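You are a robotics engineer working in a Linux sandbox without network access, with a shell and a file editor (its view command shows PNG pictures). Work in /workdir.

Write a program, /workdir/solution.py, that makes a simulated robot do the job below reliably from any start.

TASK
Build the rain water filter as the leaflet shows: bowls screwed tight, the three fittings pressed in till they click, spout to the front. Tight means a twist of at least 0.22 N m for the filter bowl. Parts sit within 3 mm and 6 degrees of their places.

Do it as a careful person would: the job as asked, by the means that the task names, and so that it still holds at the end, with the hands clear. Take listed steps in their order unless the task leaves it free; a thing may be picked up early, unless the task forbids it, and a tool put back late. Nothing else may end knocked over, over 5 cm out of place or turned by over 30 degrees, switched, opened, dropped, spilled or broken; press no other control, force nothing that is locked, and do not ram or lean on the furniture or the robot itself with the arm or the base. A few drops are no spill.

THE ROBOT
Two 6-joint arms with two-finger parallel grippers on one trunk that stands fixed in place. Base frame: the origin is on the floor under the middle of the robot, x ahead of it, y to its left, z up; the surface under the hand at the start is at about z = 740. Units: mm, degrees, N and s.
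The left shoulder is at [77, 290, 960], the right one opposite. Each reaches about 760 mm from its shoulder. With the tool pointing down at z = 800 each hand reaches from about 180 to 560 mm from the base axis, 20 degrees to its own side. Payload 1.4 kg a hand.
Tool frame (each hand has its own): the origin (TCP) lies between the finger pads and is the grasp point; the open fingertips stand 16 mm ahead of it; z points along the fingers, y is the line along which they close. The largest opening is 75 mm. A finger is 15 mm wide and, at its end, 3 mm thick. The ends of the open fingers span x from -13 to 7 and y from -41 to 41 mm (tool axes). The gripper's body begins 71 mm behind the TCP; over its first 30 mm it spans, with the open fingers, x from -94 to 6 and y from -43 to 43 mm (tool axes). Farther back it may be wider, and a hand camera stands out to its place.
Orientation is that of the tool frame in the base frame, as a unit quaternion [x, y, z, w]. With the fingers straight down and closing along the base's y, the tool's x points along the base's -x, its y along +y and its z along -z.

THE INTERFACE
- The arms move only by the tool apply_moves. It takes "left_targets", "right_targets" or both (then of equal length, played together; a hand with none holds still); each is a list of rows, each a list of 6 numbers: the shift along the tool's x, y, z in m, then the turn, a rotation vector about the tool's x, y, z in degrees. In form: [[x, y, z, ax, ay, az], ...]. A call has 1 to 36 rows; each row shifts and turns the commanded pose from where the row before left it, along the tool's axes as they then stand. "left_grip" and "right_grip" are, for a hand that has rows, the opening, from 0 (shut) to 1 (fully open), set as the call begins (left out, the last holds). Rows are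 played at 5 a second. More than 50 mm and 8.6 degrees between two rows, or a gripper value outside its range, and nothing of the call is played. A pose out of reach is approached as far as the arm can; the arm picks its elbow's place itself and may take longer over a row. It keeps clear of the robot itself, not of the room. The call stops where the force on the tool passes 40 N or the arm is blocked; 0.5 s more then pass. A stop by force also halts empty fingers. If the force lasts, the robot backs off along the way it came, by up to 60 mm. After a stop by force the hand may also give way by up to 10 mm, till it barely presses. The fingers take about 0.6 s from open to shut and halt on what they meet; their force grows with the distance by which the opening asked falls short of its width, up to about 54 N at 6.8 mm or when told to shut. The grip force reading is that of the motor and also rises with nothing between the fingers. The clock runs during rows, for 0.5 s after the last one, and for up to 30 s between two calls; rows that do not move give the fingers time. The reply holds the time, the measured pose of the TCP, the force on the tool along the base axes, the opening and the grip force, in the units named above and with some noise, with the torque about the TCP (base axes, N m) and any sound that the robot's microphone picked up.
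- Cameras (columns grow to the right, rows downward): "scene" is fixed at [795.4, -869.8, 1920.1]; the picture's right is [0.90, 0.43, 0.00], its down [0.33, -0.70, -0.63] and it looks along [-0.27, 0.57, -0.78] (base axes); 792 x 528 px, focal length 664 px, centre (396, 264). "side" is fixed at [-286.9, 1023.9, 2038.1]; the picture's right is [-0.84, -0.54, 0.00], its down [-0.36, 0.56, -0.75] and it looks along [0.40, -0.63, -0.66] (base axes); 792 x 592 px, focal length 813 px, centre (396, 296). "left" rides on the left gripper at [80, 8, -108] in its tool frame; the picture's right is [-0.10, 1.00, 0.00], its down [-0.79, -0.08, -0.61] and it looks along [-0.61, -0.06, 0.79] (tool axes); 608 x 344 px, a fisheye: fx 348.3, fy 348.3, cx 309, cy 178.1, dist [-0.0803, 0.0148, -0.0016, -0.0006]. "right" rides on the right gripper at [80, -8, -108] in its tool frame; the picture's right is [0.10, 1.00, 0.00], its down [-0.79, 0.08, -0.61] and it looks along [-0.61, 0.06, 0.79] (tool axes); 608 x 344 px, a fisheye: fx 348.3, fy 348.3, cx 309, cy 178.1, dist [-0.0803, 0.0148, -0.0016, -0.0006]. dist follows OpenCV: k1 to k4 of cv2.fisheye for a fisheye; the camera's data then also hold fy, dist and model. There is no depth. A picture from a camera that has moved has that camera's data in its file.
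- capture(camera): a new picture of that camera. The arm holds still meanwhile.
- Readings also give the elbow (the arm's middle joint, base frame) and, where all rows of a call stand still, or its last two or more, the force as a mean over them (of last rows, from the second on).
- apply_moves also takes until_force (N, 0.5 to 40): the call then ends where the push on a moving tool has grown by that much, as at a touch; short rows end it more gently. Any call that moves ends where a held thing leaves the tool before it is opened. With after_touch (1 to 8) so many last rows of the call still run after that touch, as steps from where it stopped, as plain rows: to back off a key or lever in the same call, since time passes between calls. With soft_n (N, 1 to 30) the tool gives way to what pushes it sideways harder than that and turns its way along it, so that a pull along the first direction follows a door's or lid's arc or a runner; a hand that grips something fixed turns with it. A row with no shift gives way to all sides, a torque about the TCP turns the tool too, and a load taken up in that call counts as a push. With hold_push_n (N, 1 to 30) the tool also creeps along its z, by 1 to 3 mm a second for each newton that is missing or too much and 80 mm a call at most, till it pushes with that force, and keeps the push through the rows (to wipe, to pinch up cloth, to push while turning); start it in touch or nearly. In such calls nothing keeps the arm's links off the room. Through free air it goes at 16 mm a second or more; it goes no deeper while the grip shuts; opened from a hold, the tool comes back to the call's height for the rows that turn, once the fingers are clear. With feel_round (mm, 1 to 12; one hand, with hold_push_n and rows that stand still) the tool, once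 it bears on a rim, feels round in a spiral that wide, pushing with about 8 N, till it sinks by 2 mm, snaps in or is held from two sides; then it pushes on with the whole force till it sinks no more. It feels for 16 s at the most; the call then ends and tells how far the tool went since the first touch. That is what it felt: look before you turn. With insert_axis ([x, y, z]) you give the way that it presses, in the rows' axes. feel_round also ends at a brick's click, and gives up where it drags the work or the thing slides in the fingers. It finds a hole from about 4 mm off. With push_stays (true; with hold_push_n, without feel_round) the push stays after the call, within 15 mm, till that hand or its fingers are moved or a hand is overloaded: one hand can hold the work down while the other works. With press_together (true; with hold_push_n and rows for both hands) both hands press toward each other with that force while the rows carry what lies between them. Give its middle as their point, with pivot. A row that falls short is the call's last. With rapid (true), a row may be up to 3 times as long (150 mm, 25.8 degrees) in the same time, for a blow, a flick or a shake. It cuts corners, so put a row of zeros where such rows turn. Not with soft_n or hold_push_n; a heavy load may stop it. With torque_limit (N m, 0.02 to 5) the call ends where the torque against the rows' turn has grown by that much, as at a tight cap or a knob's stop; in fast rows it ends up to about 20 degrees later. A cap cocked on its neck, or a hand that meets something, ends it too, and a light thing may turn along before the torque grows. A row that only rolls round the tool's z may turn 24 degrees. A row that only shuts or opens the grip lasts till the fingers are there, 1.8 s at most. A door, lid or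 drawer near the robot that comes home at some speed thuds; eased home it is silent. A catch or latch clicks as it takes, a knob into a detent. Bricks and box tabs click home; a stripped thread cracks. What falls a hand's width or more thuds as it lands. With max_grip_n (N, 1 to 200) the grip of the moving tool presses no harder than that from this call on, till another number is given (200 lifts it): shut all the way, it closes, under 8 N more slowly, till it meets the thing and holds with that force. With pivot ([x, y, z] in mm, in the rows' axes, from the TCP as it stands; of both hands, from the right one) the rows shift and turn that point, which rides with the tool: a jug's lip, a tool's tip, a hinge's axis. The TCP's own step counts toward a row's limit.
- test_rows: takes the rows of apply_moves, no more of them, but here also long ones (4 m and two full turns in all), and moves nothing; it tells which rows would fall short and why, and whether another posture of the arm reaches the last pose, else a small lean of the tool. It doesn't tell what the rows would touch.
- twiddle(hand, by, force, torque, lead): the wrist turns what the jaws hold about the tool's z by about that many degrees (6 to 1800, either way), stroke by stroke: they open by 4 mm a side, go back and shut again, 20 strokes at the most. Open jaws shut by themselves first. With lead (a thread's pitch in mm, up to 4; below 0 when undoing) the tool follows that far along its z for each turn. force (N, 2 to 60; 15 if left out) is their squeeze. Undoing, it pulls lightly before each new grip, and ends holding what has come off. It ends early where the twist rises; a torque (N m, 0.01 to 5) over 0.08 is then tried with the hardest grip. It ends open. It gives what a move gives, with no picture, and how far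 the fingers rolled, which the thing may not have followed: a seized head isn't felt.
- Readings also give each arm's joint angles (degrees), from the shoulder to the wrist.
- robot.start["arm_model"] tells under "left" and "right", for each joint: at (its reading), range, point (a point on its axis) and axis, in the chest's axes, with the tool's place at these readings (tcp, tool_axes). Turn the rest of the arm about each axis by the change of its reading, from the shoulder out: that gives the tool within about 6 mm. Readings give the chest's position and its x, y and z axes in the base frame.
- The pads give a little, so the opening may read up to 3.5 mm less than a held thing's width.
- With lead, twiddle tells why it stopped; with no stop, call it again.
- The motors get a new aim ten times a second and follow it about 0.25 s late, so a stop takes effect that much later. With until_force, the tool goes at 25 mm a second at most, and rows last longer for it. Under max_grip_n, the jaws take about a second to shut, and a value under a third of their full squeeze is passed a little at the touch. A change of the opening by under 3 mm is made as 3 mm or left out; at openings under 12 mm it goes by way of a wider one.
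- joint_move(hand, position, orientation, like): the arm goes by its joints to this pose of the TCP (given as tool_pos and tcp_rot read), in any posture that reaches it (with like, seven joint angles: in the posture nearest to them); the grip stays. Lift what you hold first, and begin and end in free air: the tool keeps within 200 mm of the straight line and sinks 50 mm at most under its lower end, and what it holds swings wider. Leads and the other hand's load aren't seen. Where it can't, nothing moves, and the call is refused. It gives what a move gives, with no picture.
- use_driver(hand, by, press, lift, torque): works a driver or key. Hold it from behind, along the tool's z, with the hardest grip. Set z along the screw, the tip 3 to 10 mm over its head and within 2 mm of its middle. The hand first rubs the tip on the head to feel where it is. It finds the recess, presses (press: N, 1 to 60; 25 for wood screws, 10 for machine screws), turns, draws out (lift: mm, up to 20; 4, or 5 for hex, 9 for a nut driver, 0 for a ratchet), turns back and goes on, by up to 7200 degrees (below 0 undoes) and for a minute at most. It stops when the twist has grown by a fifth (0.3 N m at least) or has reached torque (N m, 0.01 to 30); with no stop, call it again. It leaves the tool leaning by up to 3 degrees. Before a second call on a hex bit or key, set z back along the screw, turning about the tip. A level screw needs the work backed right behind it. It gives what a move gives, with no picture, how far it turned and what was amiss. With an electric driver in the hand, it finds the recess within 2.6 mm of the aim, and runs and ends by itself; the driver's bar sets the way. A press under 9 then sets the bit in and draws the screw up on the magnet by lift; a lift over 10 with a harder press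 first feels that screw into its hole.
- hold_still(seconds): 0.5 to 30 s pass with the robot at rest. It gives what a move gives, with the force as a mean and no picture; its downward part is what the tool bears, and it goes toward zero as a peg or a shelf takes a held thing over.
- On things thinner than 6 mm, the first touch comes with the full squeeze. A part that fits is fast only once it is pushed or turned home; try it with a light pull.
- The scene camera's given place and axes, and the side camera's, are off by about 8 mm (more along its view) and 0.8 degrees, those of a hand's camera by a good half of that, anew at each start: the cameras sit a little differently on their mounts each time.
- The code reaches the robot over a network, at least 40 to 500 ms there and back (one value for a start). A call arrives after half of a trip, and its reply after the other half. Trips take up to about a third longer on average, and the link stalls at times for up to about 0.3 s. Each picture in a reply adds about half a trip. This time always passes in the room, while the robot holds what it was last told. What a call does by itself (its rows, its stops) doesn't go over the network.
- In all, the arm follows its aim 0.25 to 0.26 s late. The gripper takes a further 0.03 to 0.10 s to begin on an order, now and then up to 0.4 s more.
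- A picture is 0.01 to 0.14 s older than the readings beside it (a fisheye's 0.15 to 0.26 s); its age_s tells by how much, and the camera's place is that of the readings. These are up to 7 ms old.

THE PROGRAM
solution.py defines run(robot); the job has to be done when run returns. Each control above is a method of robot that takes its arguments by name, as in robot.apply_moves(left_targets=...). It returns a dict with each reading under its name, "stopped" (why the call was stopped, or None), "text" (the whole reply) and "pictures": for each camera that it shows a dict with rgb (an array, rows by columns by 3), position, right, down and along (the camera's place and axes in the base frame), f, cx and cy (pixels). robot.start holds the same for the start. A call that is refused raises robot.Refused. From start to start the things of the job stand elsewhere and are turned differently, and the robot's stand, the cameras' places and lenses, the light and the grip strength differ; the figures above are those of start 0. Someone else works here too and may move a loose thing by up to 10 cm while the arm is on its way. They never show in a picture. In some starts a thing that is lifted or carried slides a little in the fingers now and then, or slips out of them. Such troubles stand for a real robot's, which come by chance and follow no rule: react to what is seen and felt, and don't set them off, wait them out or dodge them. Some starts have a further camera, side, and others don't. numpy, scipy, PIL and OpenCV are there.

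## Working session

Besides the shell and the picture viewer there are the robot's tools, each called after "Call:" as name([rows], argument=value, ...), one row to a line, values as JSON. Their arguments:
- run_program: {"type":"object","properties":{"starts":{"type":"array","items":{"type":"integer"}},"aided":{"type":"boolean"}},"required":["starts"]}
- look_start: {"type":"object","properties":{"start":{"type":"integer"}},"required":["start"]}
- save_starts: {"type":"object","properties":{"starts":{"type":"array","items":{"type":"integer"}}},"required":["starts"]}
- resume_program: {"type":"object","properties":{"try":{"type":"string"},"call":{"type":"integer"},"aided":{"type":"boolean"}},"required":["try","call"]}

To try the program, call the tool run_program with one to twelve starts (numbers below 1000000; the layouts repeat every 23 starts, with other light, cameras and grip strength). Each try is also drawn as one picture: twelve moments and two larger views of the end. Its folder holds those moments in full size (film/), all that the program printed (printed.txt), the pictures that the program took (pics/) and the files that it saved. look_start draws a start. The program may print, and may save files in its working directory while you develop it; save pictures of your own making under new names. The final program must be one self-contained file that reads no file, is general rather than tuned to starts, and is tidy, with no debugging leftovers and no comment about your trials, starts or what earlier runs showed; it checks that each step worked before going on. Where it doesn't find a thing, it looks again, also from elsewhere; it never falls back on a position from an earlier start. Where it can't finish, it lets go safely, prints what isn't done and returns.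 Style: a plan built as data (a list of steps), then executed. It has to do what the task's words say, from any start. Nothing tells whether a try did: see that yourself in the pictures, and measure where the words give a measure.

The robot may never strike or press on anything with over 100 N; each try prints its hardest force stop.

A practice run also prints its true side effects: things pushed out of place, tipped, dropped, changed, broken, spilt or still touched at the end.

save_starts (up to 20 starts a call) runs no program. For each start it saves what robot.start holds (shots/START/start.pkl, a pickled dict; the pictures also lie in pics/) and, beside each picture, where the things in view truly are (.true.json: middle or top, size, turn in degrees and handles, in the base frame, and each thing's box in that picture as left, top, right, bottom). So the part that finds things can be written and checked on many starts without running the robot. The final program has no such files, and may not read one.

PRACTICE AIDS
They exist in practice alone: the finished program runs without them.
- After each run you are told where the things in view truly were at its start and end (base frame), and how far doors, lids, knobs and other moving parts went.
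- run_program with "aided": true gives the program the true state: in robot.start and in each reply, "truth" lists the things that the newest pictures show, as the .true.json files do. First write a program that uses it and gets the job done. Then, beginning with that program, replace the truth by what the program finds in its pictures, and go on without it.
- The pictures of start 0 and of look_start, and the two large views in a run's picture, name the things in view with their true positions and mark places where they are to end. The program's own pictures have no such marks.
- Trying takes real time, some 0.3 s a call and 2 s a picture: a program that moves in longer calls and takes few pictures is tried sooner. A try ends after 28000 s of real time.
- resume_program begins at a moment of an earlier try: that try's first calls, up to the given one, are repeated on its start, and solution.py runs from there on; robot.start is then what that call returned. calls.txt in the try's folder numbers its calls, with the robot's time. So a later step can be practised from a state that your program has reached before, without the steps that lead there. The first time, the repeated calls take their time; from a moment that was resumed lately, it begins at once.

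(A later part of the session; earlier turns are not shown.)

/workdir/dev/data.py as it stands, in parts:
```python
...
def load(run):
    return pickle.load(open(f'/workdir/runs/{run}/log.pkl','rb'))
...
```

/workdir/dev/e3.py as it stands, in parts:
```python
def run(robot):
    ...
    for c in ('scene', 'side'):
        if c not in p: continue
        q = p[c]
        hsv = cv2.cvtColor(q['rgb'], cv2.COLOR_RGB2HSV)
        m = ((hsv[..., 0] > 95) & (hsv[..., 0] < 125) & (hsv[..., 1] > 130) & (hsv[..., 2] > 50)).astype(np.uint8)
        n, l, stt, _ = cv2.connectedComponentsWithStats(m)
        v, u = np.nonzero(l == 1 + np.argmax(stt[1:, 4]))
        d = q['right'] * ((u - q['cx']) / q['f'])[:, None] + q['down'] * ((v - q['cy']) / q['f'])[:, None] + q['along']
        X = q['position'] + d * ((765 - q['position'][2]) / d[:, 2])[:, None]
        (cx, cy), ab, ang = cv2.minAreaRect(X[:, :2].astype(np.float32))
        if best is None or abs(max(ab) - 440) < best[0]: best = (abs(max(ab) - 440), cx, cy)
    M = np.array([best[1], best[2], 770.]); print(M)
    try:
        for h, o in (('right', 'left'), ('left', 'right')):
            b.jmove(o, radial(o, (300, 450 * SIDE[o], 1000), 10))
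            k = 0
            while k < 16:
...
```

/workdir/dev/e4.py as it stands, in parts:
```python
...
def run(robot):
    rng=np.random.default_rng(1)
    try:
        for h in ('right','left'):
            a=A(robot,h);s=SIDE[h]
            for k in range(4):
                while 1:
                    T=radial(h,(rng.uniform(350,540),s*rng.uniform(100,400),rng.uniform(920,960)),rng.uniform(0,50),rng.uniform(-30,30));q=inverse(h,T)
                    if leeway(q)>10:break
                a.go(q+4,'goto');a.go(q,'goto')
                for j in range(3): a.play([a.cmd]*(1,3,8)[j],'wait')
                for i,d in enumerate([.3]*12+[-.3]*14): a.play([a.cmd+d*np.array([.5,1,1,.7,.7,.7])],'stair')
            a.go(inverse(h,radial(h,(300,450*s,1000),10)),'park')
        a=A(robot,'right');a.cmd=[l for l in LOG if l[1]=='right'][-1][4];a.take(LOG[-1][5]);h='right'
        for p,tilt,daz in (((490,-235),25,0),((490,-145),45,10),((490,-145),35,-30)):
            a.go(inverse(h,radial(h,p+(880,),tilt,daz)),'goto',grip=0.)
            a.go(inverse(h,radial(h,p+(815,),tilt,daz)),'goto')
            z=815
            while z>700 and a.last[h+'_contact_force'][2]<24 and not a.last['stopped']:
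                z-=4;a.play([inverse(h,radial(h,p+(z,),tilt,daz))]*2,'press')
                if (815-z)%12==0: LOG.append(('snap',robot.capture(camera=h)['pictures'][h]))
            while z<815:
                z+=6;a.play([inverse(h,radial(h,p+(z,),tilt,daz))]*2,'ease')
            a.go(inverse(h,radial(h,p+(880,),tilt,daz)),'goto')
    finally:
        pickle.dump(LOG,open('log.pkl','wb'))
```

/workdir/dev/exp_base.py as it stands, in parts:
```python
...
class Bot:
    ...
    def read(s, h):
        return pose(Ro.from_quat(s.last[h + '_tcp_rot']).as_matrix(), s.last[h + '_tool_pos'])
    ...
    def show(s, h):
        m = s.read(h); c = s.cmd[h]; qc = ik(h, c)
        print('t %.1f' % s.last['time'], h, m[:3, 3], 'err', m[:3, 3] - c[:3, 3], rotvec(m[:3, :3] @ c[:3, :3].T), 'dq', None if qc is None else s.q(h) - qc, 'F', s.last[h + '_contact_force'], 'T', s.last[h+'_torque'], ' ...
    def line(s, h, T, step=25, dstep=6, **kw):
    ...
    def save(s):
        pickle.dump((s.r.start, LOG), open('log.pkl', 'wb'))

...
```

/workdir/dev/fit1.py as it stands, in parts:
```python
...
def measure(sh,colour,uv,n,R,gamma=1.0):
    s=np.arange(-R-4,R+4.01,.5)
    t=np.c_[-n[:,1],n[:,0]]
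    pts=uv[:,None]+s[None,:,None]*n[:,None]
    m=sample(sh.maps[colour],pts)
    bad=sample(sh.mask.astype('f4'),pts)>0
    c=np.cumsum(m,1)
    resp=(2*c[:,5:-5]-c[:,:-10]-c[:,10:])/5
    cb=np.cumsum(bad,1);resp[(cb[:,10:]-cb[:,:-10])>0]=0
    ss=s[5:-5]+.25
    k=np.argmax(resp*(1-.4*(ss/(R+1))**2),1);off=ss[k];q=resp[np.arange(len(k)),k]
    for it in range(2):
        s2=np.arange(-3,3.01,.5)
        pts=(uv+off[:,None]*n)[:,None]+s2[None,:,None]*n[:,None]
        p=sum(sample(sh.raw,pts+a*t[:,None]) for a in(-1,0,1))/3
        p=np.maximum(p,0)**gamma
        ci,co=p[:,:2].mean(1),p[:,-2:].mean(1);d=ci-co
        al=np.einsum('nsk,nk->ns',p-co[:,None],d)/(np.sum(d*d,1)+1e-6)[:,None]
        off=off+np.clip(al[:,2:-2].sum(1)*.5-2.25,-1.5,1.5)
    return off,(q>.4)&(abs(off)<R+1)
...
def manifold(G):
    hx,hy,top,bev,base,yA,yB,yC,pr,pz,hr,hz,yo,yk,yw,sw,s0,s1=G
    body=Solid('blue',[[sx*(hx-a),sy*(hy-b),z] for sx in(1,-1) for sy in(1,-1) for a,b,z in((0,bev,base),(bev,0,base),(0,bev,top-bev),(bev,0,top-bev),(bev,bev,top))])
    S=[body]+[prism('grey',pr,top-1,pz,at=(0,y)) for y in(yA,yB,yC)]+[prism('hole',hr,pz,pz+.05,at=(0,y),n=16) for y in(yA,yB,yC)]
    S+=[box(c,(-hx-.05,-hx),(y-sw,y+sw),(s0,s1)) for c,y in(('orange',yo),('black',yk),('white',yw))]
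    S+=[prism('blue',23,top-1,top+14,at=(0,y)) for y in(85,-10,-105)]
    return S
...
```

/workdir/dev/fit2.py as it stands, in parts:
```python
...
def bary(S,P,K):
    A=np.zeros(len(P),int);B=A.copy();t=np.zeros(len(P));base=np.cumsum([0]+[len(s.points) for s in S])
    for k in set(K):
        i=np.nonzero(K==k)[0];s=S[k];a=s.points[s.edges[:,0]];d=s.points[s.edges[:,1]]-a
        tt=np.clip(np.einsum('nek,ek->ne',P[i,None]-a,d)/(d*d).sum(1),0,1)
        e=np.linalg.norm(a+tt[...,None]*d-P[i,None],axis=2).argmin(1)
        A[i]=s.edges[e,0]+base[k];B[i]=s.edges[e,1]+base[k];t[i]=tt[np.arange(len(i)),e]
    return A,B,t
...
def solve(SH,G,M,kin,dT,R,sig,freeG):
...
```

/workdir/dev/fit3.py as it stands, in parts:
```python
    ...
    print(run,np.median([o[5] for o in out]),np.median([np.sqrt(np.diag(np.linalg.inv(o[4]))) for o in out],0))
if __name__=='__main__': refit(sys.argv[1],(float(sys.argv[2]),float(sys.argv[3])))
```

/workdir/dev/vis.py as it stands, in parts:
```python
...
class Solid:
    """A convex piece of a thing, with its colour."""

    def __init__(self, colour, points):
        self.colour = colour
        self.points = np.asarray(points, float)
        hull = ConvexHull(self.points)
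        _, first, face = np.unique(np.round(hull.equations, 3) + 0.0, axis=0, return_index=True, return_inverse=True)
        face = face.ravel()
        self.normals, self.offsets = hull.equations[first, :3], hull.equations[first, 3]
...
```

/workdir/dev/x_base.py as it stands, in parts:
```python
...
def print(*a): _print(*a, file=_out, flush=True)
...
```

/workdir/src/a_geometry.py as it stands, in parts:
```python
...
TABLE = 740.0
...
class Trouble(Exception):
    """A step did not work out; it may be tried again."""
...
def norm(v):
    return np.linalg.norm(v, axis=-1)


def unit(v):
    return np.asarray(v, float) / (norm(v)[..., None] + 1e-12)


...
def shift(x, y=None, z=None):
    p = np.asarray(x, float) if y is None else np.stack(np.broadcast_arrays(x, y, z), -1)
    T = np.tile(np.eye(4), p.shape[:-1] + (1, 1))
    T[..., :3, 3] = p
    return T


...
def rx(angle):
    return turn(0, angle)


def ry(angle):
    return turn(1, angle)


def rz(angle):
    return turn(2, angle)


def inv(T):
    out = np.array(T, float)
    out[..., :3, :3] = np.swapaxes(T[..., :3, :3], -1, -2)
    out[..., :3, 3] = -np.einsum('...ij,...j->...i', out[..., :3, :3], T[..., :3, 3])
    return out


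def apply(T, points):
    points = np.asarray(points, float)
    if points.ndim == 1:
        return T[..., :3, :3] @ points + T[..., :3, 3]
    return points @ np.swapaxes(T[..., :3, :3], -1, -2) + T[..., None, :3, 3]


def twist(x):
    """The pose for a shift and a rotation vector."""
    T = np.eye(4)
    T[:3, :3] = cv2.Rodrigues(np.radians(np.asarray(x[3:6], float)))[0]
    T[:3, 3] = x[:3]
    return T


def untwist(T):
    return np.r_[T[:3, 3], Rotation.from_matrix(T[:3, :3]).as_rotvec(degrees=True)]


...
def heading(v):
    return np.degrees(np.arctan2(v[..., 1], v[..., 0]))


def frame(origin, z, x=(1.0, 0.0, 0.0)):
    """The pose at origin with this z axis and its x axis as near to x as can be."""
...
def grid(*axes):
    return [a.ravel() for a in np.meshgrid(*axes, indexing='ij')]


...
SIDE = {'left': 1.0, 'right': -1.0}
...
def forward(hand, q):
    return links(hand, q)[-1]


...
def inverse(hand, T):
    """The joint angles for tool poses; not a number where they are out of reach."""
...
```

View /workdir/v/a.png

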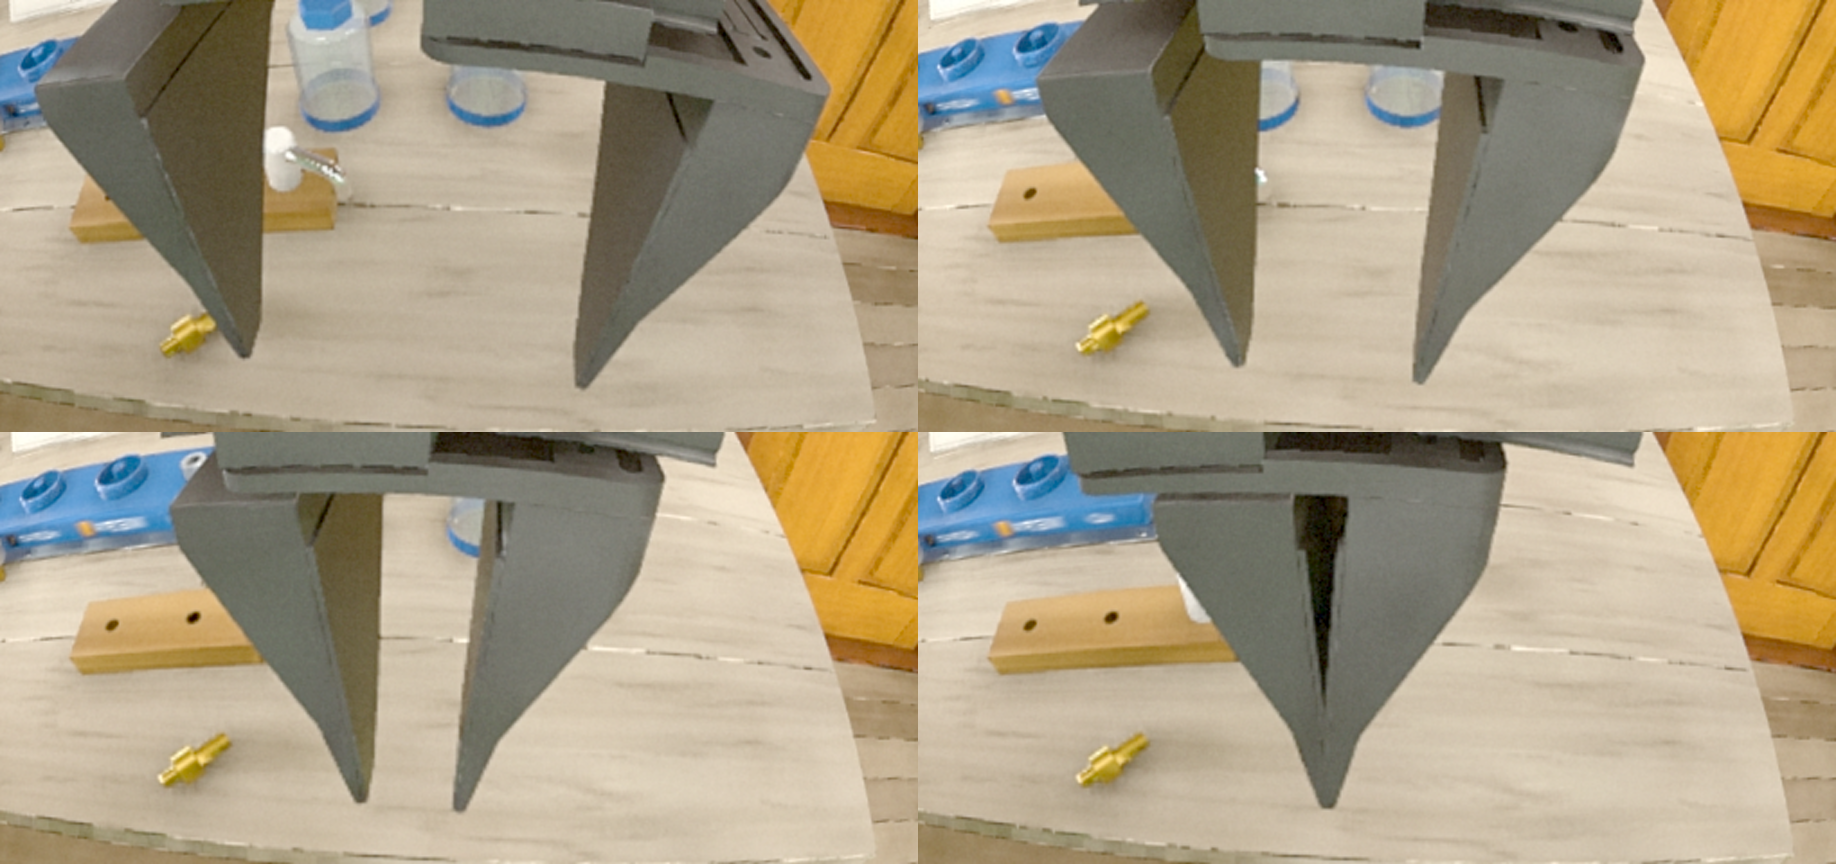

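```bash
cd /workdir; cat > src/b_shapes.py <<'E'


# ---------------------------------------------------------------- shapes

class Piece:
    """A convex piece of a thing, with its colour."""

    def __init__(self, colour, points):
        self.colour = colour
        self.points = np.asarray(points, float)
        hull = ConvexHull(self.points)
        _, first, face = np.unique(np.round(hull.equations, 3) + 0.0, axis=0, return_index=True, return_inverse=True)
        face = face.ravel()
        self.normals, self.offsets = hull.equations[first, :3], hull.equations[first, 3]
        self.edges = np.array([(*np.delete(corners, k), face[i], face[j])
                               for i, corners in enumerate(hull.simplices)
                               for k, j in enumerate(hull.neighbors[i]) if face[i] < face[j]])
        self.middle = self.points.mean(0)
        self.radius = norm(self.points - self.middle).max()

    def hit(self, eye, rays):
        """The distance along each ray to the piece; infinite where the ray misses it."""
        out = np.full(len(rays), np.inf)
        to = self.middle - eye
        near = np.nonzero(to @ to - (rays @ to) ** 2 < self.radius ** 2)[0]
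        if len(near):
            slope = rays[near] @ self.normals.T
            t = -(self.normals @ eye + self.offsets) / np.where(np.abs(slope) < 1e-9, 1e-9, slope)
            enter = np.where(slope < 0, t, 0).max(1)
            leave = np.where(slope >= 0, t, np.inf).min(1)
            out[near] = np.where(enter < leave, enter, np.inf)
        return out

    def rim(self, eye):
        """The edges that make up the silhouette: their first ends and their spans."""
        facing = self.normals @ eye + self.offsets > 0
        e = self.edges[facing[self.edges[:, 2]] != facing[self.edges[:, 3]]]
        return self.points[e[:, 0]], self.points[e[:, 1]] - self.points[e[:, 0]]

    def outline(self, eye, spacing):
        """Evenly spaced points of the silhouette, with the way out at each."""
        start, span = self.rim(eye)
        length = norm(span)
        ends = np.cumsum(length)
        s = np.arange(spacing / 2, length.sum(), spacing)
        k = np.searchsorted(ends, s)
        points = start[k] + span[k] * (1 - (ends[k] - s) / length[k])[:, None]
        out = unit(np.cross(span[k], points - eye))
        return points, out * np.sign(np.sum(out * (points - self.middle), 1))[:, None]

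    def polygon(self, eye):
        """The silhouette's points in their order."""
        start, span = self.rim(eye)
        shares = np.linspace(0, 1, 2 + int(self.radius / norm(self.middle - eye) * 10))
        points = (start + span * shares[:, None, None]).reshape(-1, 3)
        return points[np.argsort(heading(apply(inv(frame(eye, self.middle - eye)), points)))]


def prism(colour, radius, low, high, top=None, at=(0, 0), sides=24):
    a = np.radians(np.arange(sides) * 360 / sides)
    ring = np.c_[np.cos(a), np.sin(a)] * (1 if sides < 12 else 1 + (math.pi / sides) ** 2 / 3)
    return Piece(colour, [[*(p * r + at), z] for r, z in ((radius, low), (top or radius, high)) for p in ring])


def block(colour, xs, ys, zs):
    return Piece(colour, np.transpose(grid(xs, ys, zs)))


def first_hit(scene, rays):
    """For rays from a camera and (pieces, pose in the camera) pairs: the number and colour of the nearest piece."""
    colours, reach = ['table'], [np.full(len(rays), 1e8)]
    for pieces, T in scene:
        eye, local = inv(T)[:3, 3], rays @ T[:3, :3]
        colours += [p.colour for p in pieces]
        reach += [p.hit(eye, local) for p in pieces]
    nearest = np.argmin(reach, 0)
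    return nearest - 1, np.array(colours)[nearest]


class Lens:
    def __init__(self, picture):
        self.size = np.array(picture['rgb'].shape[1::-1])
        self.focal = np.array([picture['f'], picture.get('fy', picture['f'])])
        self.centre = np.array([picture['cx'], picture['cy']]) - 0.5
        self.angles = np.linspace(0, 1.4, 1500)
        if picture.get('model') == 'fisheye':
            self.radii = self.angles * np.polyval([*picture['dist'][::-1], 1], self.angles ** 2)
        else:
            self.radii = np.tan(self.angles)

    def project(self, points):
        r = np.maximum(norm(points[..., :2]), 1e-9)
        angle = np.arctan2(r, points[..., 2])
        d = np.interp(angle, self.angles, self.radii) + np.maximum(angle - self.angles[-1], 0)
        return points[..., :2] * (d / r)[..., None] * self.focal + self.centre

    def rays(self, pixels):
        m = (np.asarray(pixels, float) - self.centre) / self.focal
        d = np.maximum(norm(m), 1e-9)
        angle = np.interp(d, self.radii, self.angles)
        return np.concatenate([m * (np.sin(angle) / d)[..., None], np.cos(angle)[..., None]], -1)

    def inside(self, pixels, border=0):
        return ((pixels >= border) & (pixels <= self.size - 1 - border)).all(-1)

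    def borders(self, pieces, T, others=(), spacing=4.0):
        """The colour borders that a thing at T shows: points, normals in the picture, colours inside and outside."""
        eye = inv(T)[:3, 3]
        parts = [p.outline(eye, spacing * norm(p.middle - eye) / self.focal[0]) for p in pieces]
        owner = np.repeat(np.arange(len(parts)), [len(p[0]) for p in parts])
        points, out = (np.vstack(a) for a in zip(*parts))
        seen, out = apply(T, points), out @ T[:3, :3].T
        pixels = self.project(seen)
        along = self.project(seen + 0.1 * np.cross(out, unit(seen))) - pixels
        normals = unit(along[:, ::-1] * (1, -1))
        normals *= np.sign(np.sum(normals * (self.project(seen + 0.1 * out) - pixels), 1))[:, None]
        keep = self.inside(pixels, 4)
        points, owner, pixels, normals = points[keep], owner[keep], pixels[keep], normals[keep]
        probes = np.vstack([pixels + d * normals for d in (-0.4, -2, 0.4, 2)])
        number, colour = (a.reshape(4, -1) for a in first_hit([(pieces, T), *others], self.rays(probes)))
        keep = (number[0] == owner) & (colour[0] == colour[1]) & (colour[2] == colour[3]) & (colour[0] != colour[2])
        return points[keep], normals[keep], colour[0][keep], colour[2][keep], owner[keep]


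def sample(image, pixels):
    u, v = np.moveaxis(pixels.astype(np.float32), -1, 0)
    return cv2.remap(image, u.copy(), v.copy(), cv2.INTER_LINEAR, borderMode=cv2.BORDER_REPLICATE)


def ramp(x, low, high):
    return np.clip((x - low) / (high - low), 0, 1).astype(np.float32)


def stated_pose(picture):
    u, _, v = np.linalg.svd(np.transpose([picture['right'], picture['down'], picture['along']]))
    T = shift(picture['position'])
    T[:3, :3] = u @ v
    return T


def nominal_mount(hand):
    s = SIDE[hand]
    return frame((80, 8 * s, -108), (-0.606, -0.0625 * s, 0.793), (-0.1028 * s, 1, 0))
E
cat > dev/lib.py <<'E'
import glob,sys,pickle,os
_n=os.environ.get('UPTO','z')
exec(compile(''.join(open(f).read() for f in sorted(glob.glob('/workdir/src/*.py')) if os.path.basename(f)[0]<=_n),'/workdir/dev/_all.py','exec'))
open('/workdir/dev/_all.py','w').write(''.join(open(f).read() for f in sorted(glob.glob('/workdir/src/*.py'))))
from PIL import Image
np.set_printoptions(precision=2,suppress=True,linewidth=190)
def tile(ims,cols,out='/workdir/v/a.png'):
    ims=list(ims)+[0*ims[0]]*(-len(ims)%cols)
    Image.fromarray(np.vstack([np.hstack(ims[i:i+cols]) for i in range(0,len(ims),cols)])).save(out)
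def dots(im,uv,scale,col=(255,255,0)):
    for u,v in (uv+.5)*scale-.5: cv2.circle(im,(int(round(u)),int(round(v))),0 if scale<2 else 1,col,-1)
E
cat > dev/fing.py <<'E'
from lib import *
# rows: z, x cam, x far, y in cam, y in far, y out cam, y out far
G0=np.array([[16,5,-1,0,0,2.5,2.5],[-3,6.3,-16,.3,.3,6.5,4],[-46,9,-64,3,3,24,10],[-60,10,-92,4,4,25,20]],float)
def finger(G,s,o):
    sec=[[[xc,s*(o/2+a),z],[xf,s*(o/2+b),z],[xc,s*(o/2+c),z],[xf,s*(o/2+d),z]] for z,xc,xf,a,b,c,d in G]
    return [Piece('dark',sec[i]+sec[i+1]) for i in range(len(G)-1)]
def fingers(G,o): return finger(G,1,o)+finger(G,-1,o)
def edge(im,uv,n,R):
    s=np.arange(-R-4,R+4.01,.5);p=sample(im,uv[:,None]+s[None,:,None]*n[:,None]);L=np.log(p+8)
    c=np.cumsum(L,1);resp=-(2*c[:,5:-5]-c[:,:-10]-c[:,10:])/5;ss=s[5:-5]+.25
    resp*=p[:,2:-8]<110
    k=resp.argmax(1);off=ss[k];q=resp.max(1)
    for it in range(2):
        p=sample(im,(uv+off[:,None]*n)[:,None]+np.arange(-3,3.01,.5)[None,:,None]*n[:,None])
        ci,co=p[:,:2].mean(1),p[:,-2:].mean(1);al=(p-co[:,None])/(ci-co+1e-6)[:,None]
        off=off+np.clip(al[:,2:-2].sum(1)*.5-2.25,-1.5,1.5)
    return off,q>.45
def bary(S,P,K):
    A=np.zeros(len(P),int);B=A.copy();t=np.zeros(len(P));base=np.cumsum([0]+[len(s.points) for s in S])
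    for k in set(K):
        i=np.nonzero(K==k)[0];s=S[k];a=s.points[s.edges[:,0]];d=s.points[s.edges[:,1]]-a
        tt=np.clip(np.einsum('nek,ek->ne',P[i,None]-a,d)/(d*d).sum(1),0,1)
        e=np.linalg.norm(a+tt[...,None]*d-P[i,None],axis=2).argmin(1)
        A[i]=s.edges[e,0]+base[k];B[i]=s.edges[e,1]+base[k];t[i]=tt[np.arange(len(i)),e]
    return A,B,t[:,None]
verts=lambda S:np.vstack([s.points for s in S])
if __name__=='__main__':
    D=[]
    st,L=pickle.load(open('/workdir/runs/006_start14/log.pkl','rb'))
    for i,(k,r,c) in enumerate(L):
        if k.startswith('own'): h=k[4:];D.append((28+(h=='right'),h,r['pictures'][h],L[i-1][1][h+'_opening'],6))
    for s in range(40):
        st=pickle.load(open(f'/workdir/shots/{s}/start.pkl','rb'))
        for h in SIDE: D.append((2*s+(h=='right'),h,st['pictures'][h],75.,1))
    lens=Lens(D[0][2]);G=G0.copy();X=np.zeros((80,6));n=G.size
    sg=np.full(G.shape,2.);sg[0,0]=.05;sg[0,3:5]=.1;sg[3,0]=.1;sg[:,1]=.5
    dV=[(verts(fingers(G0+np.eye(n)[j].reshape(G.shape)*.01,75))-verts(fingers(G0,75)))/.01 for j in range(n)]
    for R,fg in((25,.01),(20,.3),(14,1),(10,1),(6,1),(4,1),(3,1),(2,1),(2,1)):
        H=np.zeros((n+480,n+480));g=np.zeros(n+480);al=[]
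        for i,h,pic,o,wt in D:
            S=fingers(G,o);C=nominal_mount(h)@twist(X[i]);P,nn,ci,co,K=lens.borders(S,inv(C));uv=lens.project(apply(inv(C),P))
            im=cv2.GaussianBlur(pic['rgb'].astype('f4').mean(2),(0,0),.7);off,ok=edge(im,uv,nn,R);ok&=(P[:,2]>-57)&(uv[:,1]<300)
            A,B,t=bary(S,P[ok],K[ok]);nn=nn[ok];uv=uv[ok]+off[ok,None]*nn;V=verts(S)
            f=lambda V,x:np.sum((lens.project(apply(inv(nominal_mount(h)@twist(x)),V[A]*(1-t)+V[B]*t))-uv)*nn,1)
            r=f(V,X[i]);J=np.array([(f(V+d*.01,X[i])-r)/.01 for d in dV]+[(f(V,X[i]+d*.01)-r)/.01 for d in np.eye(6)]).T
            c=max(R/4,.5);w=wt/(1+(r/c)**2)/c**2/4;cols=np.r_[np.arange(n),n+6*i+np.arange(6)]
            H[np.ix_(cols,cols)]+=J.T@(J*w[:,None]);g[cols]+=J.T@(w*r);al.append(r)
        s=np.r_[sg.ravel()*fg,np.tile([2.5,2.5,2.5,.5,.5,.5],80)];d=-np.linalg.solve(H+np.diag(s**-2.),g+np.r_[(G-G0).ravel(),X.ravel()]/s**2)
        G=G+d[:n].reshape(G.shape);X=X+d[n:].reshape(-1,6);print(R,np.median(abs(np.concatenate(al))).round(3),len(np.concatenate(al)))
    print(G);print(X[::2].mean(0),X[1::2].mean(0),X.std(0),abs(X).max(0));print(X[[4,5,26,27,28,29]])
    ims=[]
    for i,h,pic,o,wt in [D[0],D[2],D[4],D[5],D[8],D[20]]:
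        C=nominal_mount(h)@twist(X[i]);P=lens.borders(fingers(G,o),inv(C))[0];im=cv2.resize(pic['rgb'],None,fx=1.5,fy=1.5);dots(im,lens.project(apply(inv(C),P)),1.5);ims.append(im[150:])
    tile(ims,2)
E
cd dev; export OMP_NUM_THREADS=1 OPENBLAS_NUM_THREADS=1; time python3 fing.py
```

```text
25 6.559 13336
20 2.424 13560
14 1.06 13685
10 0.622 13702
6 0.44 13689
4 0.31 13668
3 0.249 13602
2 0.213 13550
2 0.188 13527
[[ 15.98   6.68  -5.38   0.06   0.03   2.85   2.5 ]
 [ -9.63   6.41 -26.07   0.08   0.37   7.38   4.  ]
 [-48.     8.02 -63.38   2.18   3.57  21.35  10.  ]
 [-60.     9.72 -92.01   4.     2.12  23.35  20.  ]]
[ 0.28 -1.1  -0.02 -0.02  0.15 -0.13] [-0.31 -0.29  1.39 -0.05  0.    0.21] [2.37 2.58 5.54 0.23 0.25 0.32] [ 5.42  6.27 14.07  0.55  0.86  0.84]
[[-2.98 -1.33 -1.96  0.04 -0.21 -0.3 ]
 [ 2.63  1.15 -2.65  0.18  0.04  0.49]
 [ 1.64  4.6   2.37 -0.19  0.64  0.48]
 [ 1.74 -3.38  1.58  0.51  0.28  0.38]
 [-3.08  0.05 -5.94  0.3   0.22 -0.39]
 [-2.13  0.7   4.11  0.22 -0.86 -0.07]]
real	0m22.650s
user	0m22.222s
sys	0m0.237s
```

View /workdir/v/a.png

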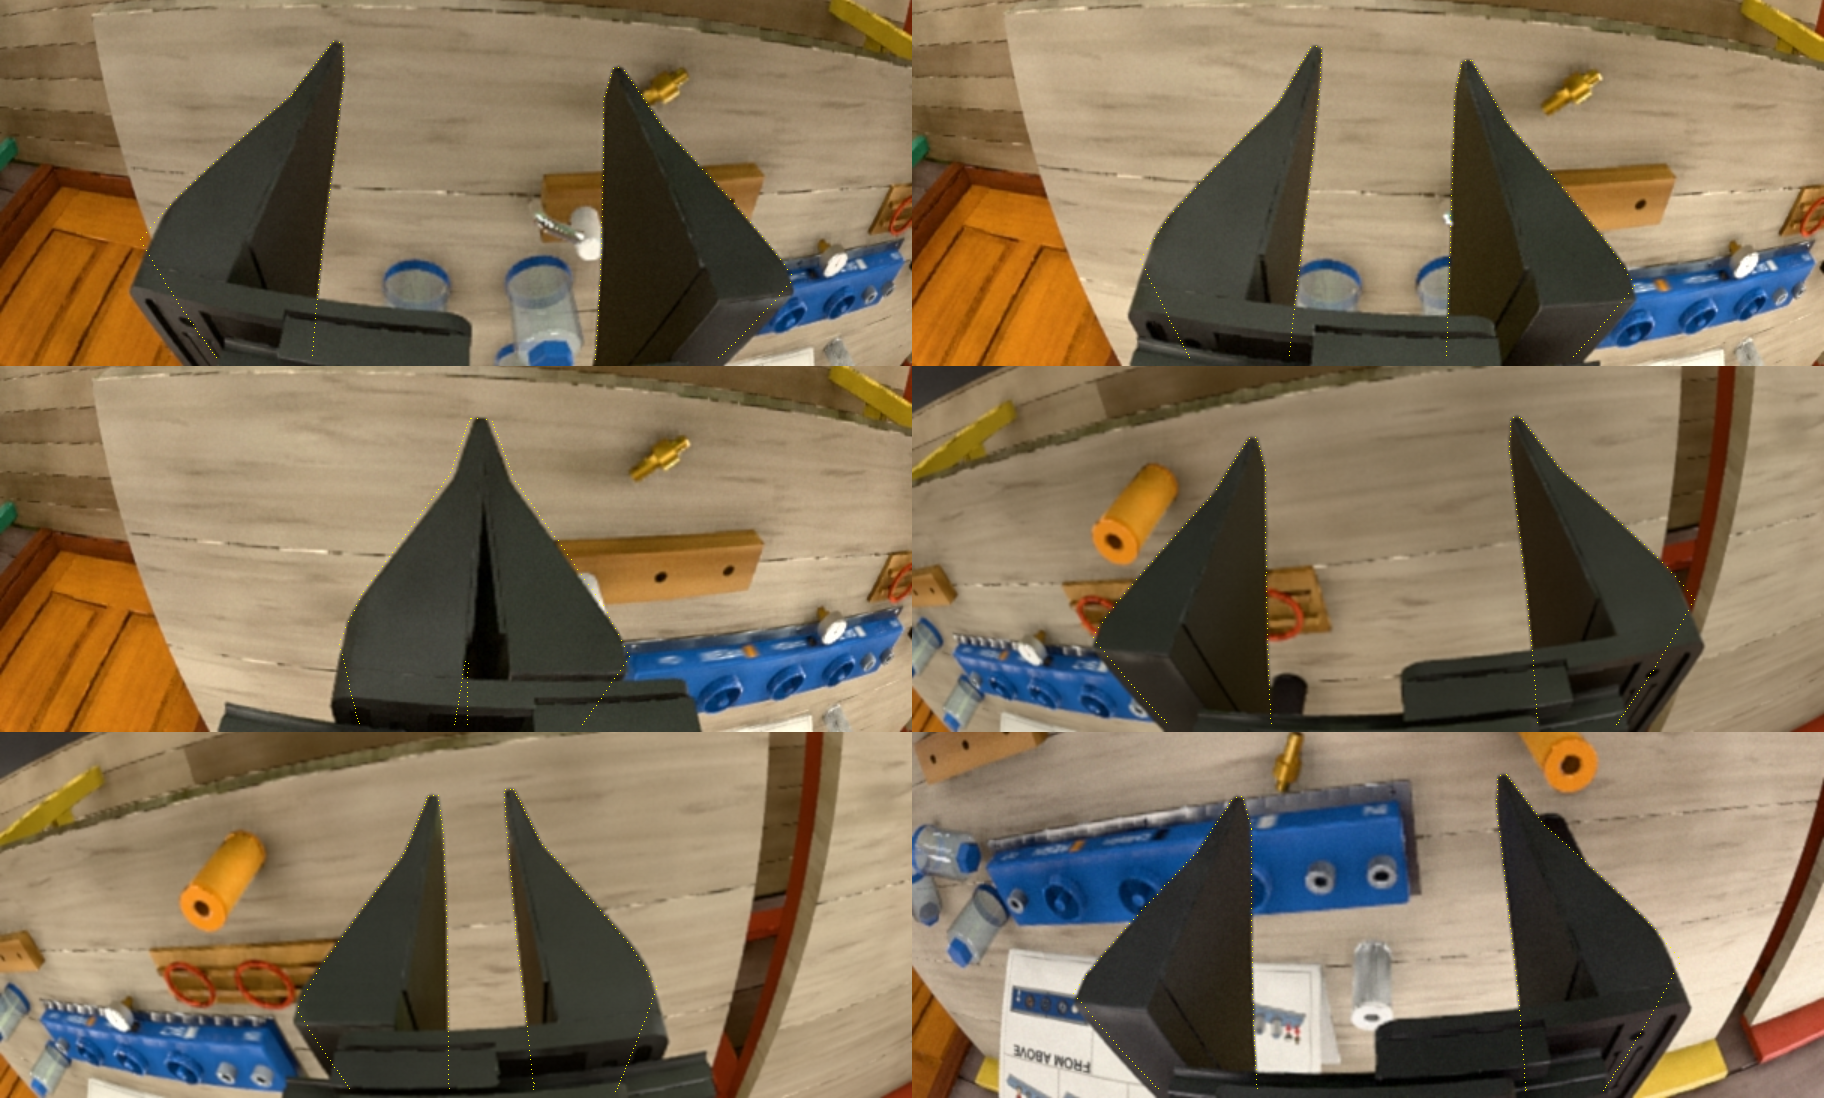

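```bash
cd /workdir/dev; cat > t2.py <<'E'
from lib import *
def tab(rgb):
    im=rgb[::3,::3].reshape(-1,3).astype('f4');mx,mn=im.max(1),im.min(1)
    ok=(mx-mn<.4*mx)&(im[:,0]>im[:,2])&(mx>75)
    bl=(im[:,2]>2*im[:,0])&(mx>60)
    return np.median(im[ok],0),np.median(im[bl],0) if bl.sum()>20 else np.zeros(3),ok.mean()
for run in('005_start2','005_start13'):
    st,L=pickle.load(open(f'/workdir/runs/{run}/log.pkl','rb'))
    for h in SIDE:
        T=np.array([np.r_[tab(r['pictures'][h]['rgb'])] for k,r,c in L if k=='snap '+h])
        print(run,h,T.mean(0),T.std(0),T[:,1].min(),T[:,1].max())
A=[]
for s in range(40):
    st=pickle.load(open(f'/workdir/shots/{s}/start.pkl','rb'))
    for h in SIDE:
        t,b,f=tab(st['pictures'][h]['rgb']);A.append(np.r_[t[1],t[0]/t[1],t[2]/t[1],b/t])
A=np.array(A);print(np.percentile(A,[0,5,50,95,100],axis=0))
E
python3 t2.py
```

```text
005_start2 left [161.6  138.63 114.98  24.23  75.53 135.98   0.54] [7.04 6.43 5.6  3.11 4.29 6.55 0.03] 120.0 153.0
005_start2 right [153.87 132.27 108.7   21.17  70.72 129.27   0.51] [9.41 8.37 7.71 4.04 5.31 8.43 0.03] 116.0 149.0
005_start13 left [153.33 137.13 121.8   24.93  75.13 141.2    0.52] [9.96 9.03 8.17 3.22 5.22 8.81 0.03] 120.0 159.0
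005_start13 right [138.7  126.08 112.63  21.15  67.63 128.43   0.5 ] [8.7  7.8  7.06 4.15 4.98 7.92 0.04] 111.0 145.0
[[103.     0.99   0.75   0.09   0.48   1.02]
 [113.9    1.06   0.79   0.13   0.49   1.07]
 [145.     1.14   0.84   0.17   0.55   1.17]
 [174.3    1.21   0.91   0.22   0.6    1.25]
 [240.     1.22   0.95   0.33   0.7    1.32]]
```

```bash
cd /workdir; cat > src/c_things.py <<'E'


# ---------------------------------------------------------------- the things

DECK = 32.8
PORT_TOP = 45.9
NECK_TOP = DECK + 14
NECKS = (85.0, -10.0, -105.0)
PORTS = {'hose tail': 197.0, 'gauge': 150.0, 'spout': -178.0}
LABEL_OFFSET, LABEL_HEIGHT = 27.5, 18.1


def manifold_pieces():
    body = Piece('blue', [[x * (42 - a), y * (215 - b), z] for x in (1, -1) for y in (1, -1) for a, b, z in
                          ((0, 3, 2), (3, 0, 2), (0, 3, DECK - 3), (3, 0, DECK - 3), (3, 3, DECK))])
    pieces = [body, block('plate', (-52, 52), (-218, 218), (0, 2))]
    for y in PORTS.values():
        pieces += [prism('grey', 10.9, DECK - 1, PORT_TOP, at=(0, y)),
                   prism('hole', 4.9, PORT_TOP, PORT_TOP + 0.05, at=(0, y), sides=16)]
    for y, colour in zip(NECKS, ('white', 'black', 'orange')):
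        pieces += [prism('blue', 23, DECK - 1, NECK_TOP, at=(0, y)),
                   block(colour, (-42.05, -42), y + LABEL_OFFSET + np.array([-6.45, 6.45]), (9.7, 26.6))]
    return pieces


# Each row is a section of a finger: z, its two ends in x, then how far it stands out inside and outside at these ends.
FINGER = np.array([[16, 6.7, -5.4, 0.06, 0.03, 2.85, 2.5], [-9.6, 6.4, -26.1, 0.08, 0.37, 7.4, 4],
                   [-48, 8, -63.4, 2.2, 3.6, 21.35, 10], [-60, 9.7, -92, 4, 2.1, 23.35, 20]])


def finger_sections(opening):
    """The corners of both fingers, by finger, section and corner."""
    return np.array([[[[x, side * (opening / 2 + y), z] for x, y in ((near, a), (far, b), (far, d), (near, c))]
                      for z, near, far, a, b, c, d in FINGER] for side in (1, -1)])


def gripper_pieces(opening):
    fingers = [Piece('dark', f[k:k + 2].reshape(-1, 3)) for f in finger_sections(opening) for k in range(3)]
    half = max(opening / 2 + 27, 52)
    return fingers + [block('dark', (-93, 11), (-half, half), (-75, -57))]
E
cat > src/d_vision.py <<'E'


# ---------------------------------------------------------------- pictures

# How much a pixel has a colour, from its red, green and blue as shares of the table's.
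COLOURS = {
    'blue': lambda r, g, b: ramp((b - r) / (b + r + 0.03), 0.32, 0.5),
    'grey': lambda r, g, b: ramp((b - r) / (b + r + 0.03), 0.5, 0.32) * ramp(g, 0.26, 0.52),
    'hole': lambda r, g, b: ramp(g, 0.58, 0.35),
    'dark': lambda r, g, b: ramp(np.maximum(r, b), 0.75, 0.45),
    'black': lambda r, g, b: ramp(np.maximum(r, b), 0.6, 0.36),
    'white': lambda r, g, b: ramp(r, 0.5, 0.9),
    'orange': lambda r, g, b: ramp((r - b) / (r + b + 0.03), 0.2, 0.5),
}


class Shot:
    """A picture with the pose of its camera."""

    def __init__(self, picture, pose, tints):
        self.lens, self.pose = Lens(picture), pose
        rgb = picture['rgb'].astype(np.float32)
        some = rgb[::3, ::3].reshape(-1, 3) + 1
        top = some.max(1)
        some = some[(top - some.min(1) < 0.4 * top) & (some[:, 0] > some[:, 2]) & (top > 75)]
        if len(some) < 100:
            raise Trouble('the picture shows no table')
        tints.append(np.median(some / some[:, 1:2], 0))
        tint = np.median(tints, 0)
        apart = norm(some / some[:, 1:2] - tint)
        self.raw = rgb / (tint * np.median(some[apart <= max(0.06, np.percentile(apart, 10)), 1])).astype(np.float32)
        self.soft = cv2.GaussianBlur(self.raw, (0, 0), 0.7)
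        self.blind = np.zeros(rgb.shape[:2], np.uint8)
        self.maps = {}

    def map(self, colour):
        if colour not in self.maps:
            self.maps[colour] = COLOURS[colour](*np.moveaxis(self.soft, 2, 0))
        return self.maps[colour]

    def pixels(self, points):
        return self.lens.project(apply(inv(self.pose), points))

    def sees(self, points, border=4):
        pixels = self.pixels(points)
        return self.lens.inside(pixels, border) & (sample(self.blind, pixels.reshape(1, -1, 2)) == 0).reshape(pixels.shape[:-1])

    def paint(self, canvas, piece, T, value, corner=(0, 0)):
        """Fills the piece's silhouette; T is its pose in the camera."""
        points = apply(T, piece.polygon(inv(T)[:3, 3]))
        if len(points) and points[:, 2].max() > 0:
            cv2.fillPoly(canvas, [np.round((self.lens.project(points) - corner) * 8).astype(np.int32)], value, shift=3)

    def hide(self, pieces, T):
        for piece in pieces:
            self.paint(self.blind, piece, T, 1)
        self.blind = cv2.dilate(self.blind, np.ones((5, 5), np.uint8))

    def step_along(self, colour, pixels, normals, radius, blind=True):
        """How far along each normal the colour ends, and whether such an end is there."""
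        s = np.arange(-radius - 2.5, radius + 2.51, 0.5)
        line = pixels[:, None] + s[:, None] * normals[:, None]
        total = np.cumsum(sample(self.map(colour), line), 1)
        drop = (2 * total[:, 5:-5] - total[:, :-10] - total[:, 10:]) / 5
        if blind:
            hidden = np.cumsum(sample(self.blind, line), 1)
            drop[hidden[:, 10:] > hidden[:, :-10]] = 0
        s = s[5:-5] + 0.25
        best = np.argmax(drop * (1 - 0.4 * (s / (radius + 1)) ** 2), 1)
        offset, found = s[best], drop[np.arange(len(best)), best] > 0.35
        across = normals[:, None, ::-1] * (1, -1)
        for _ in range(2):
            line = pixels[:, None] + (offset[:, None] + np.arange(-3, 3.01, 0.5))[..., None] * normals[:, None]
            profile = sum(sample(self.raw, line + a * across) for a in (-1, 0, 1))
            outer = profile[:, -2:].mean(1)
            contrast = profile[:, :2].mean(1) - outer
            share = np.einsum('nsk,nk->ns', profile - outer[:, None], contrast) / (norm(contrast) ** 2 + 1e-6)[:, None]
            offset = offset + np.clip(share[:, 2:-2].sum(1) * 0.5 - 2.25, -1.5, 1.5)
        return offset, found & (np.abs(offset) < radius + 1)

    def match(self, pieces, T, radius, others=(), wanted=None, blind=True):
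        """Pairs the borders of a thing at T (in the camera) with the picture's."""
        points, normals, inner, outer, _ = self.lens.borders(pieces, T, others)
        pixels = self.lens.project(apply(T, points))
        use = np.isin(inner, list(COLOURS))
        if blind and len(points):
            use &= sample(self.blind, pixels[None])[0] == 0
        if wanted:
            use &= wanted(points, inner, outer)
        found = np.zeros(len(points), bool)
        for colour in set(inner[use]):
            k = use & (inner == colour)
            offset, found[k] = self.step_along(colour, pixels[k], normals[k], radius, blind)
            pixels[k] += offset[:, None] * normals[k]
        return Edges(self.lens, points[found], normals[found], pixels[found], int(use.sum()))


@dataclass
class Edges:
    """Points of a thing, and where the picture has them across their borders."""
    lens: Lens
    points: np.ndarray
    normals: np.ndarray
    pixels: np.ndarray
    expected: int

    def errors(self, T):
        return np.sum((self.lens.project(apply(T, self.points)) - self.pixels) * self.normals, 1)

    def agreeing(self, T):
        return int(np.sum(np.abs(self.errors(T)) < 1.2))

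    def equations(self, T, pivot, scale):
        """The normal equations for twisting the thing about the pivot; both poses are in the camera."""
        errors = self.errors(T)
        slope = np.transpose([(self.errors(shift(0.01 * axis) @ T) - errors) / 0.01 for axis in pivot[:3, :3].T])
        J = np.c_[slope, np.radians(np.cross(apply(inv(pivot) @ T, self.points), slope))]
        weight = 0.25 / (scale ** 2 + errors ** 2)
        return J.T @ (J * weight[:, None]), J.T @ (weight * errors)


def align(views, pose, spread, radii, start=None):
    """Moves a pose (whose errors have this covariance) till borders fit.

    Each view is a function of the pose, which gives the thing's and the pivot's poses in its camera, and a function
    that matches borders there. Returns the pose, the pictures' normal equations, the borders that agree and expected.
    """
    stiffness, best = np.linalg.inv(spread), pose if start is None else start
    for radius in radii:
        matches = [match(place(best)[0], radius) for place, match in views]
        for scale in (radius / 2, radius / 3, radius / 4):
            parts = [m.equations(*place(best), max(scale, 0.5)) for m, (place, _) in zip(matches, views)]
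            H, g = sum(p[0] for p in parts), sum(p[1] for p in parts)
            step = -np.linalg.solve(H + stiffness, g + stiffness @ untwist(inv(pose) @ best))
            best, g = best @ twist(step), g + H @ step
    agreeing = sum(m.agreeing(place(best)[0]) for m, (place, _) in zip(matches, views))
    return best, H, g, agreeing, sum(m.expected for m in matches)


def spread_of(*sigmas):
    return np.diag(np.repeat(np.array(sigmas, float), 6 // len(sigmas)) ** 2)


def plan_view(shot, colour, height, xs, ys):
    """How much each point of a level plane shows this colour; nought where it is not in view."""
    points = np.stack(np.broadcast_arrays(xs[None], ys[:, None], height), -1)
    return sample(shot.map(colour), shot.pixels(points)) * shot.sees(points)


def find_manifold(shots):
    """The manifold's pose, roughly, from cameras that are only roughly known."""
    cell = 5.0
    xs, ys = np.arange(100, 1000, cell), np.arange(-800, 800, cell)
    blue = sum(plan_view(s, 'blue', TABLE + 25, xs, ys) for s in shots)
    u, v = np.meshgrid(np.arange(-130, 131, cell), np.arange(-270, 271, cell))
    best = (0.0, None)
    for yaw in range(-20, 21, 4):
        x, y, _ = np.abs(np.moveaxis(apply(rz(-yaw), np.dstack([u, v, 0 * u])), -1, 0))
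        shape = np.where((x < 45) & (y < 218), 1, np.where((x > 75) | (y > 235), -0.3, 0)).astype(np.float32)
        fit = cv2.matchTemplate(blue.astype(np.float32), shape, cv2.TM_CCORR) / np.sum(shape > 0) * (1 - abs(yaw) / 100)
        row, column = np.unravel_index(fit.argmax(), fit.shape)
        if fit.max() > max(best[0], 0.4):
            best = (fit.max(), shift(xs[column] + 130, ys[row] + 270, TABLE) @ rz(yaw))
    return best[1]


def aim_at_manifold(shot, body, pose):
    """The camera's pose, turned so that the manifold's body covers the picture's blue."""
    pad, size = 25, shot.lens.size // 4
    blue = cv2.resize((2 * shot.map('blue') - 1) * (shot.blind == 0), tuple(size), interpolation=cv2.INTER_AREA)
    rays = shot.lens.rays(np.dstack(np.meshgrid(*[np.arange(-pad, n + pad) * 4 + 1.5 for n in size])).reshape(-1, 2))
    best = (-np.inf, None)
    for roll in (-6, -3, 0, 3, 6):
        T = inv(pose) @ shot.pose @ rz(roll)
        covered = np.isfinite(body.hit(T[:3, 3], rays @ T[:3, :3].T)).reshape(size[::-1] + 2 * pad)
        fit = cv2.matchTemplate(covered.astype(np.float32), blue.astype(np.float32), cv2.TM_CCORR)
        down, right = np.degrees((np.array(np.unravel_index(fit.argmax(), fit.shape)) - pad) * 4 / shot.lens.focal[0])
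        if fit.max() > best[0]:
            best = (fit.max(), shot.pose @ rz(roll) @ ry(right) @ rx(-down))
    return best[1]


class Calibration:
    """Where an arm's tool and camera truly are, for given joint readings, learnt from pictures.

    The unknowns are a shift and lean of the arm's foot, the joints' offsets and the twist of the camera's mount.
    """
    PRIOR = np.array([25, 25, 15, 0.6, 1.5, 3, 1, 1, 3, 1.5, 2, 3, 3, 6, 0.4, 0.4, 0.4])
    PLAY = np.array([-0.19, -0.07, -0.03, -0.05, -0.08, -0.05])
    SCATTER = spread_of(0.6, 0.12)
    MIDDLE = shift(450, 0, 800)

    def __init__(self, hand):
        self.hand, self.values, self.spread = hand, np.zeros(17), np.diag(self.PRIOR ** 2)
        self.sightings, self.finger_sightings = [], []

    def foot(self, values):
        return self.MIDDLE @ twist(np.r_[values[:5], 0]) @ inv(self.MIDDLE)

    def mount(self, values=None):
        return nominal_mount(self.hand) @ twist((self.values if values is None else values)[11:])

    def tool(self, q, values=None):
        values = self.values if values is None else values
        return self.foot(values) @ forward(self.hand, q + values[5:11])

    def joints(self, T):
        return inverse(self.hand, inv(self.foot(self.values)) @ T) - self.values[5:11]

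    def handle(self, q, values=None):
        """A frame near the tool that is fixed to the camera."""
        return self.tool(q, values) @ self.mount(values) @ inv(nominal_mount(self.hand))

    def slopes(self, q, poses):
        """How far the handles lie from the poses, and how that changes with the unknowns."""
        def apart(values):
            T = inv(poses) @ self.handle(q, values)
            return np.c_[T[:, :3, 3], Rotation.from_matrix(T[:, :3, :3]).as_rotvec(degrees=True)]
        now = apart(self.values)
        return now, np.stack([(apart(self.values + d) - now) / 0.01 for d in 0.01 * np.eye(17)], -1)

    @staticmethod
    def loosened(H, g, scatter):
        keep = np.linalg.inv(np.eye(6) + H @ scatter)
        return keep @ H, keep @ g

    def solve(self):
        for _ in range(2):
            H, g = np.diag(self.PRIOR ** -2.0), self.values / self.PRIOR ** 2
            for mount, Hk, gk in self.finger_sightings:
                H[11:, 11:] += Hk
                g[11:] += gk + Hk @ untwist(inv(mount) @ self.mount())
            if self.sightings:
                q, poses, Hs, gs = (np.array(a) for a in zip(*self.sightings))
                apart, J = self.slopes(q, poses)
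                pull = gs + np.einsum('nij,nj->ni', Hs, apart)
                misfit = np.einsum('ni,nij,nj->n', pull, np.linalg.inv(Hs + 1e-3 * np.eye(6)), pull)
                trust = 1 / (1 + misfit / max(15, 3 * np.median(misfit)))
                H += np.einsum('n,nia,nij,njb->ab', trust, J, Hs, J, optimize=True)
                g += np.einsum('n,nia,ni->a', trust, J, pull)
            self.spread = np.linalg.inv(H)
            self.values = self.values - self.spread @ g

    def learn_mount(self, shot, opening):
        """Fits the camera's mount to the fingers in its picture."""
        fingers, centre = gripper_pieces(opening), nominal_mount(self.hand)
        view = (lambda P: (P @ inv(centre), P),
                lambda T, radius: shot.match(fingers, T, radius, wanted=lambda p, *_: p[:, 2] > -54, blind=False))
        guess = inv(self.mount()) @ centre
        P, H, g, agreeing, expected = align([view], np.eye(4), spread_of(5, 0.5), (25, 16, 10, 6, 3, 2), guess)
        if agreeing > 0.5 * expected:
            self.finger_sightings.append((centre @ inv(P), *self.loosened(H, -g, spread_of(0.3, 0.1))))
            self.solve()

    def learn(self, shot, q, manifold, others=()):
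        """Fits the camera's pose to the manifold in its picture; returns whether that could be done."""
        def wanted(points, inner, outer):
            return np.where(inner == 'blue', (points[:, 2] > 5) & (points[:, 2] < DECK + 0.1) & (outer == 'table'),
                            (inner == 'hole') | (outer == 'blue'))

        def match(T, radius):
            camera = manifold.pose @ inv(T)
            return shot.match(manifold.pieces, T, radius, [(p, inv(camera) @ at) for p, at in others], wanted)

        mount, handle = nominal_mount(self.hand), self.handle(q)
        J = self.slopes(q[None], handle[None])[1][0]
        spread = J @ self.spread @ J.T + self.SCATTER
        doubt = math.sqrt(np.trace(spread[:3, :3])) + 4 * math.sqrt(np.trace(spread[3:, 3:]))
        start = aim_at_manifold(shot, manifold.pieces[0], manifold.pose) @ inv(mount) if doubt > 12 else handle
        view = (lambda P: (inv(P @ mount) @ manifold.pose @ np.eye(4), inv(mount)), match)
        radii = (20, 14, 9, 6, 3, 2) if doubt > 12 else (10, 6, 3, 2) if doubt > 4 else (6, 3, 2)
        handle, H, g, agreeing, expected = align([view], handle, 4 * spread, radii, start)
        if agreeing < max(30, 0.55 * expected):
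            return False
        self.sightings.append((q, handle, *self.loosened(H, g, self.SCATTER)))
        self.solve()
        return True
E
```

```text
(no output)
```

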